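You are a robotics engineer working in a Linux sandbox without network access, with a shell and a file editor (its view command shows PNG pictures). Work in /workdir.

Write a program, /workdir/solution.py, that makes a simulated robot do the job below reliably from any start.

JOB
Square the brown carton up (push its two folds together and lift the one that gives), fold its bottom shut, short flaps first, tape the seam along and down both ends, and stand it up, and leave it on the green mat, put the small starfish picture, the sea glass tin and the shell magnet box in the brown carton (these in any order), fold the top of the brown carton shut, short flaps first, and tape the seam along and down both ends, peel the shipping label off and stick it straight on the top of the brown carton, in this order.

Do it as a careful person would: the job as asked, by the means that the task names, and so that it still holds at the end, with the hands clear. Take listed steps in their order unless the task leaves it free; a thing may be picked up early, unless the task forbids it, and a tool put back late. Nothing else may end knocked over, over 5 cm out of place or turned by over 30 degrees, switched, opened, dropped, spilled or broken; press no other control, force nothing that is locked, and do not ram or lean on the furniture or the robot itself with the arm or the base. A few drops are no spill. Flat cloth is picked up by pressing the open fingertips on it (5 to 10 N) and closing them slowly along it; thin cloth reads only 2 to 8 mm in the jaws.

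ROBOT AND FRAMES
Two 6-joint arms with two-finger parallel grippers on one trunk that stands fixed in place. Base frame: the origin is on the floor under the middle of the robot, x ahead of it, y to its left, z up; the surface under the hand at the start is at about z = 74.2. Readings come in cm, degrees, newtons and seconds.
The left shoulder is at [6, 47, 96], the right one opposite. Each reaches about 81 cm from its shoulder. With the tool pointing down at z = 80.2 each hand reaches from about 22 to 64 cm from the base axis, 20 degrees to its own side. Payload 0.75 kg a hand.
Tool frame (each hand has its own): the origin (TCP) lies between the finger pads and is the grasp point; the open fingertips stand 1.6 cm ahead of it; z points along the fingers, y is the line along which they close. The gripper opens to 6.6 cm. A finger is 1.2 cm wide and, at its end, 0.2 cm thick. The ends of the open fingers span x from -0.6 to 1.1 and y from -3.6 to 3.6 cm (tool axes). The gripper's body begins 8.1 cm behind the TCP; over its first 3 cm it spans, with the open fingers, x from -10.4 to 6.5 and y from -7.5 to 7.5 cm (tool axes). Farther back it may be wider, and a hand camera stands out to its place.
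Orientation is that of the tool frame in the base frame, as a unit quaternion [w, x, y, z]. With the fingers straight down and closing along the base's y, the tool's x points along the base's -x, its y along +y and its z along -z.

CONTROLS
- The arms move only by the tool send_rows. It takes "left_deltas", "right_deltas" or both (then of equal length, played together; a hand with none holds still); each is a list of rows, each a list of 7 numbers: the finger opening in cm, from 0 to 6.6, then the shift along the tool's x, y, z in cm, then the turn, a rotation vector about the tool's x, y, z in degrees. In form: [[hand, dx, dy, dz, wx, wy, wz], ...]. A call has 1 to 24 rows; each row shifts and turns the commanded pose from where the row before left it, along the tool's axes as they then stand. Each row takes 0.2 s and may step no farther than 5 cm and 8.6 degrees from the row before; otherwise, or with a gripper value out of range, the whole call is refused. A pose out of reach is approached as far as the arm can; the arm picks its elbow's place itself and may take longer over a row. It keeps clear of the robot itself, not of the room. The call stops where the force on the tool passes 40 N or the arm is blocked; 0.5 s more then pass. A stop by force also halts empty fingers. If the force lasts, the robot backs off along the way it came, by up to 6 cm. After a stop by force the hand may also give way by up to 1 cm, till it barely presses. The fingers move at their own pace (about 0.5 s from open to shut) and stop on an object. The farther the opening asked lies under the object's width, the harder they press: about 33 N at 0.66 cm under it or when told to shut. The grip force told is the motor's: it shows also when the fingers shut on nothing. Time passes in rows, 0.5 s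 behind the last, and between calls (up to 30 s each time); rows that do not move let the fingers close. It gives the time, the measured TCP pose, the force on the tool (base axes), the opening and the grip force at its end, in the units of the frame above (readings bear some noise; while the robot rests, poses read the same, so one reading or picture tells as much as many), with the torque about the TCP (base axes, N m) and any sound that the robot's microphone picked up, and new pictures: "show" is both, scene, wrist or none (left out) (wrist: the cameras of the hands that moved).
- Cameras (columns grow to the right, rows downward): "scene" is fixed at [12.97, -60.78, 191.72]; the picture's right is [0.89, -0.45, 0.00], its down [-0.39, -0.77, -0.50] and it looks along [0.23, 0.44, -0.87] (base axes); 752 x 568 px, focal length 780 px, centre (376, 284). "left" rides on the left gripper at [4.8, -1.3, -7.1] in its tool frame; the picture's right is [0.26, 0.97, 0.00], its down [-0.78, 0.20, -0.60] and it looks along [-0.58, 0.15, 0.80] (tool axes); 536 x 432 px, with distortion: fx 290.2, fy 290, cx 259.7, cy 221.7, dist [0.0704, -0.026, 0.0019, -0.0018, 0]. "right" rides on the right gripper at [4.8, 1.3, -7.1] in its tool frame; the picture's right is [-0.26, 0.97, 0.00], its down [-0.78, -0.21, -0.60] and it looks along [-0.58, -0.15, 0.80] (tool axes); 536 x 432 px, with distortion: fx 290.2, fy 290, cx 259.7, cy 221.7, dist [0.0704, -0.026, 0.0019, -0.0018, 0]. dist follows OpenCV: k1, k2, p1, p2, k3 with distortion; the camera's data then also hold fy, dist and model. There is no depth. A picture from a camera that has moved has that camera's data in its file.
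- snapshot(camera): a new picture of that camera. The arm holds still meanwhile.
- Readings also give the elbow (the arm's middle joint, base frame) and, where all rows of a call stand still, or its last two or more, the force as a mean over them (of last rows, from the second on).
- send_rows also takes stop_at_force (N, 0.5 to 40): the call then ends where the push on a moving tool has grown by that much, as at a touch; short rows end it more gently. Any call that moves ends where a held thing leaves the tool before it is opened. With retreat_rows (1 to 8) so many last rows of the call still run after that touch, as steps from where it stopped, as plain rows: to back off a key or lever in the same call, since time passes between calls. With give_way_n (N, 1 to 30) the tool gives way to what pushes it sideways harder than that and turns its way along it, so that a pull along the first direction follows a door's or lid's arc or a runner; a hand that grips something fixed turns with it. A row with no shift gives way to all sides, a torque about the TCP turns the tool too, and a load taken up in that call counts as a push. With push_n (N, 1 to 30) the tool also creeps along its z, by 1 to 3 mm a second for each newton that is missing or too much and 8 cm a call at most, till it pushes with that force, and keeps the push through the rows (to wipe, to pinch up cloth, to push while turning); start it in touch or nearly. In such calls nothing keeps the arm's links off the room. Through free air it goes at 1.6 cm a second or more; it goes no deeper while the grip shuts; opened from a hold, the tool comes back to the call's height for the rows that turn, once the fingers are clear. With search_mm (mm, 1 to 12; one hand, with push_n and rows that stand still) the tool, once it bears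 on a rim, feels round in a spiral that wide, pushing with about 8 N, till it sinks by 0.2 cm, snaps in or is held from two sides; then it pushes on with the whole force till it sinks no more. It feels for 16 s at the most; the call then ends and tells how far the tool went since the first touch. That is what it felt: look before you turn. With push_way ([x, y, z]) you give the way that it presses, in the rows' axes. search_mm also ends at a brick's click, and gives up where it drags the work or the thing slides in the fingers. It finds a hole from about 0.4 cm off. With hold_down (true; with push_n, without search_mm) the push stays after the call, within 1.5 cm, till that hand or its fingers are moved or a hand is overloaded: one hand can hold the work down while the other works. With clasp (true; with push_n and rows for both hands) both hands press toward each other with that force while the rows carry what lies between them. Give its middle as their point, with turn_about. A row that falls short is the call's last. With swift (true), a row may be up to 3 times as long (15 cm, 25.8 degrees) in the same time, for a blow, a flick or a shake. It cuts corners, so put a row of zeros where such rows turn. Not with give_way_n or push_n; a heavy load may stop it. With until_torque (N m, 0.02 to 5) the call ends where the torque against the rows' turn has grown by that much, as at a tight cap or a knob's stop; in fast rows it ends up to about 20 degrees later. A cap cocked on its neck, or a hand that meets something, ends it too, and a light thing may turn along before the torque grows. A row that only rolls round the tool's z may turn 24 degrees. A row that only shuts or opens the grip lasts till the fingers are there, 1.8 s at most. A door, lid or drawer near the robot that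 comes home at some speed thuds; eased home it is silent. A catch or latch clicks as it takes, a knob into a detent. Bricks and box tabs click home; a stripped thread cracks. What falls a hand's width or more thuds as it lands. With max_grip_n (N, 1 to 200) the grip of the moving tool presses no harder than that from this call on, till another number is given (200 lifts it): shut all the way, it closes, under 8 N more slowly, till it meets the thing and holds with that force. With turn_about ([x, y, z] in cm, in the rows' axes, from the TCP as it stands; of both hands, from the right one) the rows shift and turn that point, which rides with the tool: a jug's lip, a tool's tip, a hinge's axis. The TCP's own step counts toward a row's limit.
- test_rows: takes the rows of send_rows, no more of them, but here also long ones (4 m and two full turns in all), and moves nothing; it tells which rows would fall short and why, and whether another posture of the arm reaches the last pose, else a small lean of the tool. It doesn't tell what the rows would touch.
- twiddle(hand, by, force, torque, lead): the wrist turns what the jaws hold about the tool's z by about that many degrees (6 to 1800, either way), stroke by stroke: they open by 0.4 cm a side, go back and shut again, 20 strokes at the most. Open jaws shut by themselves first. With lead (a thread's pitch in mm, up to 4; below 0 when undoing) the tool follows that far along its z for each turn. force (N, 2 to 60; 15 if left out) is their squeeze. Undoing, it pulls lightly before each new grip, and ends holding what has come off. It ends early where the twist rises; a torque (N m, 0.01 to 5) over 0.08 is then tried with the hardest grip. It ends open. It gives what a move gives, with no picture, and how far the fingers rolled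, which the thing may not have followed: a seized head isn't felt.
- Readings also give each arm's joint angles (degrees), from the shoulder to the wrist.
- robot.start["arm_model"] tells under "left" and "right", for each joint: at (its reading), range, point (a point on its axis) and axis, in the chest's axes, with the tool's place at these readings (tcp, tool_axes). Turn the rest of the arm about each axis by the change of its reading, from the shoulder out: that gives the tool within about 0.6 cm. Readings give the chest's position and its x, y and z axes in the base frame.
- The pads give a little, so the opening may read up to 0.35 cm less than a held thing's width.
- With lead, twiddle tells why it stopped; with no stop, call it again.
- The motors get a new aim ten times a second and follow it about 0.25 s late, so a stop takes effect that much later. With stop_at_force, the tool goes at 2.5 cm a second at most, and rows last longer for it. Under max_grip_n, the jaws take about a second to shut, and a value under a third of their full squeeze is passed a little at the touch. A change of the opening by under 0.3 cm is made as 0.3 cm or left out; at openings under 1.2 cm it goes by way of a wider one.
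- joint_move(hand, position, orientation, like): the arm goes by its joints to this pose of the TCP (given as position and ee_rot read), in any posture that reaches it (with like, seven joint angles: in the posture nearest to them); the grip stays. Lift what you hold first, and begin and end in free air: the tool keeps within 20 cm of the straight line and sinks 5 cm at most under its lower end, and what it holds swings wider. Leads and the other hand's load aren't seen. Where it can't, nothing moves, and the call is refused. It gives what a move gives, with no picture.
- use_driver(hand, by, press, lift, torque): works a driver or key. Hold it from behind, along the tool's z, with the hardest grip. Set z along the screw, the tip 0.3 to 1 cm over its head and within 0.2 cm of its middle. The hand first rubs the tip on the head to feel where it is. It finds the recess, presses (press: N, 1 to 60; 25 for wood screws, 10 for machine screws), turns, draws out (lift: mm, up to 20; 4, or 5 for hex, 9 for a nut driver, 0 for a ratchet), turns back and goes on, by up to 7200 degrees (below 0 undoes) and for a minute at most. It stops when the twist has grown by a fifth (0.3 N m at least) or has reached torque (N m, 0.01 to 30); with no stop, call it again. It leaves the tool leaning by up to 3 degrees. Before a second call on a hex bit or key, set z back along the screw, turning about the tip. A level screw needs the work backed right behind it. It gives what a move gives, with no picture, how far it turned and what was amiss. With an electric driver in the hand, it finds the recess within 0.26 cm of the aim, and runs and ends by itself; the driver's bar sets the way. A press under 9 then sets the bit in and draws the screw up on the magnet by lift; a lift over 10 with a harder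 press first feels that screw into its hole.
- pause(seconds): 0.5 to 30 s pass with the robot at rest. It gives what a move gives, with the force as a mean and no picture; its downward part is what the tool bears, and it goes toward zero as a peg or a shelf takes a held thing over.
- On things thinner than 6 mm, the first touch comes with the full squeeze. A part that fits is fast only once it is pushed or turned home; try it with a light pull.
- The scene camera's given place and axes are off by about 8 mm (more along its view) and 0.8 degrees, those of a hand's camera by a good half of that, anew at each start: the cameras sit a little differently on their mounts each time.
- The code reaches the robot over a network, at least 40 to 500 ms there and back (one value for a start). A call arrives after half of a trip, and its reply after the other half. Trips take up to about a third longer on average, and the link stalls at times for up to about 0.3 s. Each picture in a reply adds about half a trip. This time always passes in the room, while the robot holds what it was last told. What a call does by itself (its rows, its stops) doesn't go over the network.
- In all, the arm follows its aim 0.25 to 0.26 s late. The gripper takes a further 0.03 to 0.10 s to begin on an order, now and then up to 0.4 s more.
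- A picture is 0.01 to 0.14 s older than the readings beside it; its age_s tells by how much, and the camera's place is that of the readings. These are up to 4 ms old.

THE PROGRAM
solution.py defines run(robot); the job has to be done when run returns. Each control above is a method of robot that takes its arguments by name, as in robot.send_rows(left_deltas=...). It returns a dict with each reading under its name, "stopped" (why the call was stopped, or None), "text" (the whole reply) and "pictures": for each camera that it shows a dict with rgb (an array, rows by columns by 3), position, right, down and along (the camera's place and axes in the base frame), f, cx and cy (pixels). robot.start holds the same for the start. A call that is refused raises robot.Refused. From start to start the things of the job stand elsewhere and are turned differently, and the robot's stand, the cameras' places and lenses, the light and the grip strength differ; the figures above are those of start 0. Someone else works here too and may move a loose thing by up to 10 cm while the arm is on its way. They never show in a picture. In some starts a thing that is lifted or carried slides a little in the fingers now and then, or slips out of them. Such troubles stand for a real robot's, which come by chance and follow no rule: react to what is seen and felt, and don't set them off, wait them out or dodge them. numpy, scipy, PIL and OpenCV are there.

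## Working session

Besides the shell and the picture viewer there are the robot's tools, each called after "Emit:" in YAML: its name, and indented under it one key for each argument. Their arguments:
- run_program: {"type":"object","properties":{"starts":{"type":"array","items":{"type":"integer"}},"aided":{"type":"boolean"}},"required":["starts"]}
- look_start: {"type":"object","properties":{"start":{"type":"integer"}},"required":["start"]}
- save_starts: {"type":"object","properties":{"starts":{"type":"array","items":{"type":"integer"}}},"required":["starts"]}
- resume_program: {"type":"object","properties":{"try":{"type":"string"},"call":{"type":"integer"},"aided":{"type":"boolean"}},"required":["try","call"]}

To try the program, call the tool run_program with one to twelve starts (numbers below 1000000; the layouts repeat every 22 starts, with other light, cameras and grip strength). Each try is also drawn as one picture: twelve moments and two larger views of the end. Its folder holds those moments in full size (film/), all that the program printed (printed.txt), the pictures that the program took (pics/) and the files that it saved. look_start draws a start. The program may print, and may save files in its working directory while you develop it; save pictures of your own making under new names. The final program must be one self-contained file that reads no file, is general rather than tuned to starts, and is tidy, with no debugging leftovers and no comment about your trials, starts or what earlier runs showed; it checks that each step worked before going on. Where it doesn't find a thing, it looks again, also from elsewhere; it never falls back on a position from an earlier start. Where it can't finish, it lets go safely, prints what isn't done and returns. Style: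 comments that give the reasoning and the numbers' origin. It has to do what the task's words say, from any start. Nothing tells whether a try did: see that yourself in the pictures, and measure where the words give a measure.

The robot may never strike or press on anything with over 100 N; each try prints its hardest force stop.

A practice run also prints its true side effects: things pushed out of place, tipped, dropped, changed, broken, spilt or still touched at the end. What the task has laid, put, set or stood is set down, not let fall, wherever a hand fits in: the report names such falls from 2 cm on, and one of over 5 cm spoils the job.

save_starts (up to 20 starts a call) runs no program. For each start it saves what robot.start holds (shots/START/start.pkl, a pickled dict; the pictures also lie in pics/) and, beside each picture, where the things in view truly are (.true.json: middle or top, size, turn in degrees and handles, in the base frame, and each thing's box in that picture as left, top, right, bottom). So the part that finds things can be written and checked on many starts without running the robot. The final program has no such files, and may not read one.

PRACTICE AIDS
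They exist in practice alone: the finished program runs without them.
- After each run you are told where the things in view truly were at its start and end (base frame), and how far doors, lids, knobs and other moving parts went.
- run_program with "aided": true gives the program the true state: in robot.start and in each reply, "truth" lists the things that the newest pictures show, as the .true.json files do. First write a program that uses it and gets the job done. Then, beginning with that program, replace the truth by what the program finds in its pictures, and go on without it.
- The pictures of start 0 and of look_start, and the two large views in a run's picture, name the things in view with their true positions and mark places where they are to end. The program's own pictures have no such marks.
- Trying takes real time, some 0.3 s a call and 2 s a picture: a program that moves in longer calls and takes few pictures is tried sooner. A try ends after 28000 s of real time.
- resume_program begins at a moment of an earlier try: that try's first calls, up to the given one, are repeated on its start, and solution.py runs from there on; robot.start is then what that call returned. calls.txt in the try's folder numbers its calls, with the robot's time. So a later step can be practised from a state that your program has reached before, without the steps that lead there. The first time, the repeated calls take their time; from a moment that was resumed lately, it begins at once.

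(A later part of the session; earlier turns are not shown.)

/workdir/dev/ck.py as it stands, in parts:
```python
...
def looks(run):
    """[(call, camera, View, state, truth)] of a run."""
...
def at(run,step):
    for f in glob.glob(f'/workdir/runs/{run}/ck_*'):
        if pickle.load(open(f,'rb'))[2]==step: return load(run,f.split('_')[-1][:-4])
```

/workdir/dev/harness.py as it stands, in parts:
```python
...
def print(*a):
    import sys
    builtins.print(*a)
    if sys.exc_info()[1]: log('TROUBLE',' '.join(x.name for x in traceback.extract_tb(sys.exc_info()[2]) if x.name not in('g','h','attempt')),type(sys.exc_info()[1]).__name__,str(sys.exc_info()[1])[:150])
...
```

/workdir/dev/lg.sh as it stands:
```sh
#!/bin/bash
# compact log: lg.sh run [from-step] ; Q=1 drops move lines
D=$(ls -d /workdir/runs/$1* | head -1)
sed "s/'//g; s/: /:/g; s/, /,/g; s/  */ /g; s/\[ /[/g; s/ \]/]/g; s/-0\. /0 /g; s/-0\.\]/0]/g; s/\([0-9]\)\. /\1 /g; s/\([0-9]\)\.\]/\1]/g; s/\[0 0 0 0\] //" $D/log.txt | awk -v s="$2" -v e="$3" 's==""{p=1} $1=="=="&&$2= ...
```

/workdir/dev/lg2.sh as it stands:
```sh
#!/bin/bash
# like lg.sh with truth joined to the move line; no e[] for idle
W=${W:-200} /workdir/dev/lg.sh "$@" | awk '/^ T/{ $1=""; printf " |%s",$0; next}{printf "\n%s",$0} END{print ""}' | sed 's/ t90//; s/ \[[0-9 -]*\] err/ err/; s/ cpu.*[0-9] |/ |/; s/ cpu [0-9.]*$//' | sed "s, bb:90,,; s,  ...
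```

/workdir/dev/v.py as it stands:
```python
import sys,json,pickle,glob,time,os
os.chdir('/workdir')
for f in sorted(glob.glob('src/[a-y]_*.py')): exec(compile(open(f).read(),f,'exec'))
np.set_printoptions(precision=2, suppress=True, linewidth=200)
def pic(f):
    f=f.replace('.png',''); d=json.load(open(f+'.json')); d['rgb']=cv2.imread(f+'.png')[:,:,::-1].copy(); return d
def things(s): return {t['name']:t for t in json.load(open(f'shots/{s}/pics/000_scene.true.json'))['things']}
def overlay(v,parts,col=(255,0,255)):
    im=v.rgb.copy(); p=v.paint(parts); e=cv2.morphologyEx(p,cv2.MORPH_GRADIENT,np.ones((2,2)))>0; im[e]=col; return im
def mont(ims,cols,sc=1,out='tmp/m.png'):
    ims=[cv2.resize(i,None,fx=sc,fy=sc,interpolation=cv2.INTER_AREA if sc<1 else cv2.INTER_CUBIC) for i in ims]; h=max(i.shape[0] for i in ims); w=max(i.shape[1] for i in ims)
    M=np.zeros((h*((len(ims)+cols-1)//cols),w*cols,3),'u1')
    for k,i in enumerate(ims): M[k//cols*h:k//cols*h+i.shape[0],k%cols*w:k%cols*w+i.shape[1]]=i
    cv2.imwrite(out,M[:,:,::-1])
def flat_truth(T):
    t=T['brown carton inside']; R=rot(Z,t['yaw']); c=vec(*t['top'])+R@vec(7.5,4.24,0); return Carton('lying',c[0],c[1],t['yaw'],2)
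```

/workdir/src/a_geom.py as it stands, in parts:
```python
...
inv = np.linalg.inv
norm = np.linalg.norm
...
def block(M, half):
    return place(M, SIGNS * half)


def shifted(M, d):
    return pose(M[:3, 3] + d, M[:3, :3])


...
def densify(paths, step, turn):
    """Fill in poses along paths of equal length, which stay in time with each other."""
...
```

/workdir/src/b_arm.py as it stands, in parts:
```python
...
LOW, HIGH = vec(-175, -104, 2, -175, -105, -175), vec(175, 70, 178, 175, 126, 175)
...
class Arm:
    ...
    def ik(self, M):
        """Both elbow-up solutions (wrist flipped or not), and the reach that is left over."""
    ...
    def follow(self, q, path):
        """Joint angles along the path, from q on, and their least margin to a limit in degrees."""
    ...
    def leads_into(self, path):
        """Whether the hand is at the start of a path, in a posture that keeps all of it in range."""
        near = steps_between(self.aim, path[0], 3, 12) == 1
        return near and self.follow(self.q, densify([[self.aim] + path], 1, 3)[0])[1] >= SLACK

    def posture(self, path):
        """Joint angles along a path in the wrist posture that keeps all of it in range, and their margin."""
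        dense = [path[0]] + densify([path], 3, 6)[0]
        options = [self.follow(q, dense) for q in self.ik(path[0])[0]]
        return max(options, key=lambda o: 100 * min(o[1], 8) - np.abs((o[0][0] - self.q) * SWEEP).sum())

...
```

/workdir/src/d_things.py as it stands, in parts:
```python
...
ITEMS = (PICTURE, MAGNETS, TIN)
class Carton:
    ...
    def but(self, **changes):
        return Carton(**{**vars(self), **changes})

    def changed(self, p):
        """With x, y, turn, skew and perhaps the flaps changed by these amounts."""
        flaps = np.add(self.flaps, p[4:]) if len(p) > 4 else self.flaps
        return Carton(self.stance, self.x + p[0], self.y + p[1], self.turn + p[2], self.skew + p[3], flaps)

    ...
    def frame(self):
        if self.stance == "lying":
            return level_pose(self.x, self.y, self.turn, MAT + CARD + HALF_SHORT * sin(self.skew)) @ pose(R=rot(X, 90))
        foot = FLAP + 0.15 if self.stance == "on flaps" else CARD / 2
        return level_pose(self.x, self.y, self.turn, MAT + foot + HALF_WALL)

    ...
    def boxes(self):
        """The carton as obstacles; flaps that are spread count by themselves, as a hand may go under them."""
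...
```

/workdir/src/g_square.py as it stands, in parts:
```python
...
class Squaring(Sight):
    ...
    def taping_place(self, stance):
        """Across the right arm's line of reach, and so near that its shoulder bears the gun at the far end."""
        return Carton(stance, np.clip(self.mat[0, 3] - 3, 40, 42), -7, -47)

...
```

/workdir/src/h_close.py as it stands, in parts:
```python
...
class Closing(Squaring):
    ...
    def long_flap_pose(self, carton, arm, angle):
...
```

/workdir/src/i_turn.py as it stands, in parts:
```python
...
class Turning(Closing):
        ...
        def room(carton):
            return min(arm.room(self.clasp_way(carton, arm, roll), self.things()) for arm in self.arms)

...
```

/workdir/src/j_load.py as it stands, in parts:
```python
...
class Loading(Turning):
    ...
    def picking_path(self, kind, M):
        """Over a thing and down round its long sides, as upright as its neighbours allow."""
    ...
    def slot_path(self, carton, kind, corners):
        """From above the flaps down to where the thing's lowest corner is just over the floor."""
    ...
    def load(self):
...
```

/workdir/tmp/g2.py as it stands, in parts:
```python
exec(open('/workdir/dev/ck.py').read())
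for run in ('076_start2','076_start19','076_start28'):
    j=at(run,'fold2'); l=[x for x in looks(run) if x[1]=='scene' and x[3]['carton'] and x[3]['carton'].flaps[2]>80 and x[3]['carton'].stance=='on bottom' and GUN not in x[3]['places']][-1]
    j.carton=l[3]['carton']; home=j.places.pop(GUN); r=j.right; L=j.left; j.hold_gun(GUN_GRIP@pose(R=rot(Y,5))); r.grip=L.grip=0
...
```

```bash
cd /workdir && cat > tmp/g3.py <<'E'
exec(open('/workdir/dev/ck.py').read())
def lim(arm,Q):
    m=np.minimum(Q-arm.zero-LOW,HIGH-Q+arm.zero); k=np.unravel_index(m.argmin(),m.shape); return 'j%d %.0f'%(k[1]+1,m.min())
for run in ('076_start8','076_start28','076_start23'):
    j=at(run,'fold2'); c=j.taping_place('on bottom').but(flaps=(85,85,*j.carton.flaps[2:])); print(run,np.round(c.flaps),j.left.zero)
    first=min(c.flaps[2:]); angles = np.maximum((first, first * 0.67 + 7, first * 0.33 + 14, 22, 35, 50, 65, 78, 90), first - 5)
    for arm in j.arms:
        p=[j.long_flap_pose(c,arm,a) for a in angles]; p=[shifted(p[0], 3.5 * arm.side * c.frame[:3, 1])]+p
        for q in arm.ik(p[0])[0]:
            Q,m=arm.follow(q,[p[0]]+densify([p],3,6)[0]); print('  ',arm.name,round(m),lim(arm,Q),np.round(Q[0]),np.round(Q[len(Q)//2]),np.round(Q[-1]),'spare',np.round([arm.ik(x)[1] for x in p[:4]],1))
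j=at('076_start23','load'); L=j.left
for kind in ITEMS:
    body,half=kind.boxes[0]; corners=block(inv(j.picking_path(kind,j.places[kind])[-1])@j.places[kind]@body,half)
    for d in (0,-0.3,0.3):
        p=j.slot_path(j.carton.changed((0,0,d,0)),kind,corners); Q,m=L.posture(p); L.q=Q[0]; print(kind.name,np.round(Q[0]),np.round(Q[-1]),round(m),round(np.abs(Q[:,4]).min()),L.leads_into(p),round(L.room(p,[]),2))
E
python3 tmp/g3.py; grep -n 'TROUBLE\|spot' runs/076_start23/log.txt | sed -n '7,22p' | cut -c1-90
```

```text
076_start8 [ 85.  85. -69. -63.] [ 0.9  0.3 -0.4 -4.6  1.2  0.5]
   left 27 j2 27 [ 33.  43.  76.  53.  38. -81.] [ 42.  35.  78.  45.  36. -66.] [ 50.  40.  76.  35.  31. -52.] spare [ 9.4 10.1 10.  10.1]
   left 27 j2 27 [  33.   43.   76. -127.  -38.   99.] [  42.   35.   78. -135.  -36.  114.] [  50.   40.   76. -145.  -31.  128.] spare [ 9.4 10.1 10.  10.1]
   right 40 j3 40 [ 45.   2. 138.  39.  20. 118.] [ 42.   7. 122.  44.  26. 113.] [ 41.  21. 113.  64.  22.  93.] spare [33.3 29.9 27.5 25.6]
   right 22 j4 22 [  45.    2.  138. -141.  -20.  -62.] [  42.    7.  122. -136.  -26.  -67.] [  41.   21.  113. -116.  -22.  -87.] spare [33.3 29.9 27.5 25.6]
076_start28 [ 85.  85. -68. -63.] [-0.1 -0.   0.3  1.   0.6 -5.5]
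   left 27 j2 27 [ 33.  43.  77.  53.  38. -81.] [ 42.  35.  79.  45.  35. -65.] [ 51.  40.  77.  35.  30. -51.] spare [ 9.6 10.3 10.2 10.3]
   left 27 j2 27 [  33.   43.   77. -127.  -38.   99.] [  42.   35.   79. -135.  -35.  115.] [  51.   40.   77. -145.  -30.  129.] spare [ 9.6 10.3 10.2 10.3]
   right 41 j3 41 [ 45.   2. 137.  37.  21. 119.] [ 42.   7. 121.  44.  26. 113.] [ 41.  21. 113.  63.  22.  93.] spare [33.  29.6 27.2 25.3]
   right 25 j4 25 [  45.    2.  137. -143.  -21.  -61.] [  42.    7.  121. -136.  -26.  -67.] [  41.   21.  113. -117.  -22.  -87.] spare [33.  29.6 27.2 25.3]
076_start23 [ 85.  85. -68. -61.] [-0.1 -0.2 -0.5  0.9  1.5 -1.7]
   left 28 j2 28 [ 33.  42.  77.  53.  38. -81.] [ 42.  35.  79.  44.  35. -65.] [ 51.  40.  77.  34.  30. -51.] spare [ 9.6 10.3 10.2 10.3]
   left 28 j2 28 [  33.   42.   77. -127.  -38.   99.] [  42.   35.   79. -136.  -35.  115.] [  51.   40.   77. -146.  -30.  129.] spare [ 9.6 10.3 10.2 10.3]
   right 40 j3 40 [ 45.   2. 137.  37.  21. 119.] [ 42.   7. 121.  43.  27. 114.] [ 41.  21. 112.  62.  23.  94.] spare [32.9 29.5 27.1 25.2]
   right 24 j4 24 [  45.    2.  137. -143.  -21.  -61.] [  42.    7.  121. -137.  -27.  -66.] [  41.   21.  112. -118.  -23.  -86.] spare [32.9 29.5 27.1 25.2]
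starfish picture [55. 32. 59. -0. 76. 58.] [56. 50. 66.  7. 44. 57.] 20 44 True 4.93
starfish picture [55. 32. 59.  0. 76. 58.] [56. 50. 66.  7. 44. 56.] 20 44 True 4.93
starfish picture [55. 32. 59. -0. 76. 59.] [56. 50. 66.  6. 44. 57.] 20 44 True 4.92
shell magnet box [55. 32. 59. -0. 76. 58.] [ 57.  52.  62. -16.  81.  64.] 17 76 True 4.36
shell magnet box [55. 32. 59.  0. 76. 58.] [ 57.  52.  62. -16.  81.  63.] 18 76 True 4.38
shell magnet box [55. 32. 59. -0. 76. 59.] [ 57.  52.  62. -15.  81.  64.] 17 76 True 4.34
sea glass tin [55. 32. 59. -0. 76. 58.] [57. 51. 64. -6. 63. 62.] 19 63 True 4.79
sea glass tin [55. 32. 59.  0. 76. 58.] [57. 51. 64. -6. 62. 62.] 19 62 True 4.8
sea glass tin [55. 32. 59. -0. 76. 59.] [57. 51. 64. -6. 63. 63.] 19 63 True 4.79
14:   spot sea glass tin none 0.62
15:   spot shipping label none 0.39
16:   spot starfish picture none 0.51
17:   spot shell magnet box 0.70 [48.5 39.2] 143 err [0.  0.2] -1
18:   spot sea glass tin none 0.24
19:   spot shipping label 0.77 [65.1 27.5] -6 err [0.2 0.1] 1
20:   spot tape gun 0.95 [ 45.5 -38.8] -0 err [-0.4  0.3] 1
122:   spot tape gun 0.84 [ 45.7 -39. ] -1 err [-0.2 -0.1] 0
302:   spot starfish picture 0.75 [38.4 23.1] 39 err [-0.2 -0. ] -2
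313:TROUBLE load put_in reach_for_carton Trouble the carton does not stay in its place
322:   spot starfish picture 0.76 [38.6 23. ] 38 err [-0.3 -0. ] -2
336:   spot shell magnet box 0.74 [48.2 39.3] 143 err [0. 0.] -1
348:TROUBLE load put_in reach_for_carton Trouble the carton does not stay in its place
358:   spot shell magnet box 0.76 [48.7 39.3] 143 err [0.1 0. ] 0
376:   spot sea glass tin 0.95 [32.6 37.8] 7 err [0. 0.] -118
438:   spot tape gun 0.83 [ 46.1 -39.3] -1 err [-0.1 -0.2] -1
```

```bash
cd /workdir && W=200 dev/lg2.sh 076_start31 | grep -v spot | cut -c1-170 | head -24; cat > tmp/mv.py <<'E'
import pickle,glob,numpy as np
for d in sorted(glob.glob('/workdir/runs/07[4-9]_*')+glob.glob('/workdir/runs/08*')):
    f=open(d+'/looks.pkl','rb'); last={}; held=set()
    while True:
        try: n,cam,P,c,st,arms,tr=pickle.load(f)
        except EOFError: break
        for k,t in tr.items():
            if k in('sea glass tin','shell magnet box','small starfish picture','blue tape gun','shipping label','label feeder') or (k=='brown carton' and n<85):
                p=np.array(t['centre'])
                if k not in held and k in last and np.linalg.norm(p-last[k])>2.5:
                    if abs(p[2]-last[k][2])<0.15: print(d[-12:],n,k,last[k],p)
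                    held.add(k)
                last[k]=p
E
python3 tmp/mv.py
```

```text
start None 
== start call 0 t 0
 carton [36.8 -2.6] turn -99.2 skew 2 err [-0.9 -0.6] turn 0.8 skew 0 agree 0.96 misfit 3505 | C[39.0,5.4,74.4] y-100 t0
 calib [5,3] mat [1.4 1] 1.0 [-0.5 0.1 -0.5 -1.3 -0.9 -4.3] [-0.8 -3.1 0.4 1.1 0.5 1.2]
 carton [38.9 -1.0] turn -99.1 skew 4 err [1.2 0.9] turn 0.9 skew 2 agree 0.96 misfit 2088
== survey call 106 t 217
== square call 121 t 252
 carton [39.0 -1.1] turn -99.1 skew 4 err [-0.1 -0.1] turn -0.0 skew 2 agree 0.96 misfit 1609 | lw:2 C[40.3,6.4,74.4] y-99 t0
130 l[40.5 8.6 81.3] e[-0.1 -0.2 0.2] F[0 -1 -1] g0 r[37.2 -11.8 81.1] e[-0.1 0.2 0] F[0 2 -2] g0
131 l[40.6 8.5 76] e[0 -0.2 0.9] F[0 1 4] g0 r[37.8 -11.4 77.7] e[0.5 0.6 2.6] F[-11 -12 34] g0 | lw:2 C[40.9,7.1,74.7] y-99 t2
132 STOP stopped in row 3 (right hand):the force on the tool passed its limit at 42 N (the readings are from after the stop); the commande
132 l[40.6 8.5 75.9] e[0 -0.3 0.8] F[0 1 1] g0 r[37.9 -11.4 77.9] e[0.6 0.6 2.8] F[0 0 3] g0.06 | lw:2 C[40.9,7.2,74.7] y-99 t2
TROUBLE square_up slide_carton press play Trouble the arm was stopped:stopped in row 3 (right hand):the force on the tool passed its limit at 42 N (the readings are from 
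135 l[41 8.8 75.8] e[0.3 0.3 -0.1] F[1 4 6] g1.9 | lw:2 C[40.8,7.1,74.6] y-98 t1
136 l[38.6 10.8 81.5] e[-0.2 0.3 -0.8] F[2 -3 -2] g2 | lw:2 C[40.5,7.2,74.8] y-97 t2
137 r[38.1 -11.6 77.8] e[0.1 -0.2 -0.1] F[2 0 6] g2 | lw:2 C[40.3,7.6,74.8] y-98 t2
138 r[36 -13.6 83.4] e[-0.2 -0.3 -1] F[2 2 -1] g2 | lw:2 C[40.5,7.3,74.4] y-100 t0
 backed off 142
 carton [39.0 -0.2] turn -100.3 skew 5 err [-0.2 -0.1] turn -0.2 skew 3 agree 0.90 misfit 5546 | C[40.5,7.3,74.4] y-100 t0
 carton [39.1 -0.2] turn -99.9 skew 5 err [-0.1 -0.1] turn 0.1 skew 3 agree 0.96 misfit 1568 | lw:2 C[40.5,7.3,74.4] y-100 t0
154 l[40.9 9.7 81.3] e[0.1 0 0.2] F[0 -1 -1] g0 r[37.3 -11.1 81.2] e[0.1 -0.1 0.1] F[1 2 0] g0
155 l[40.9 9.7 75.9] e[0.1 0.1 0.8] F[-2 4 8] g0 r[38 -10.6 77.8] e[0.9 0.5 2.7] F[-9 -14 32] g0 | lw:2 C[41.1,8.0,74.7] y-100 t2
156 STOP stopped in row 3 (right hand):the force on the tool passed its limit at 44 N (the readings are from after the stop); the commande
/074_start10 443 small starfish picture [47.  25.7 75.6] [51.9 18.6 75.7]
/075_start10 483 shell magnet box [38.1 36.8 75.6] [35.9 28.8 75.6]
s/075_start4 104 blue tape gun [ 40.8 -37.2  76.9] [ 39.  -41.4  76.9]
/076_start13 529 small starfish picture [36.5 29.1 75.6] [43.6 30.  75.6]
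/076_start22 486 shell magnet box [35.7 41.4 75.6] [42.2 41.  75.6]
```

```bash
cd /workdir; ls; wc -l src/*.py dev/*.py
```

```text
__pycache__
dev
pics
runs
shots
solution.py
src
start0
tmp
   122 src/a_geom.py
   410 src/b_arm.py
   138 src/c_view.py
   141 src/d_things.py
    96 src/e_calib.py
   210 src/f_sight.py
   152 src/g_square.py
   357 src/h_close.py
    83 src/i_turn.py
   110 src/j_load.py
   120 src/k_label.py
    84 src/l_job.py
     6 src/z_run.py
    49 dev/base0.py
    30 dev/ck.py
    75 dev/dry.py
    22 dev/dry_a.py
     6 dev/dry_b.py
    15 dev/e1.py
    19 dev/e2.py
    13 dev/e3.py
    21 dev/e4.py
    21 dev/e5.py
    17 dev/e6.py
    26 dev/e7.py
    19 dev/e8.py
     5 dev/ed.py
     7 dev/guns.py
   147 dev/harness.py
    65 dev/harness_old.py
    18 dev/ikgun.py
    19 dev/jfit.py
    18 dev/kfit.py
   259 dev/lib.py
    15 dev/mont.py
    16 dev/v.py
    74 dev/x0.py
     4 dev/x1.py
    16 dev/x2.py
    16 dev/x3.py
    18 dev/x4.py
    31 dev/x5.py
    28 dev/y1.py
    18 dev/y2.py
    16 dev/z1.py
    41 dev/z2.py
  3193 total
```

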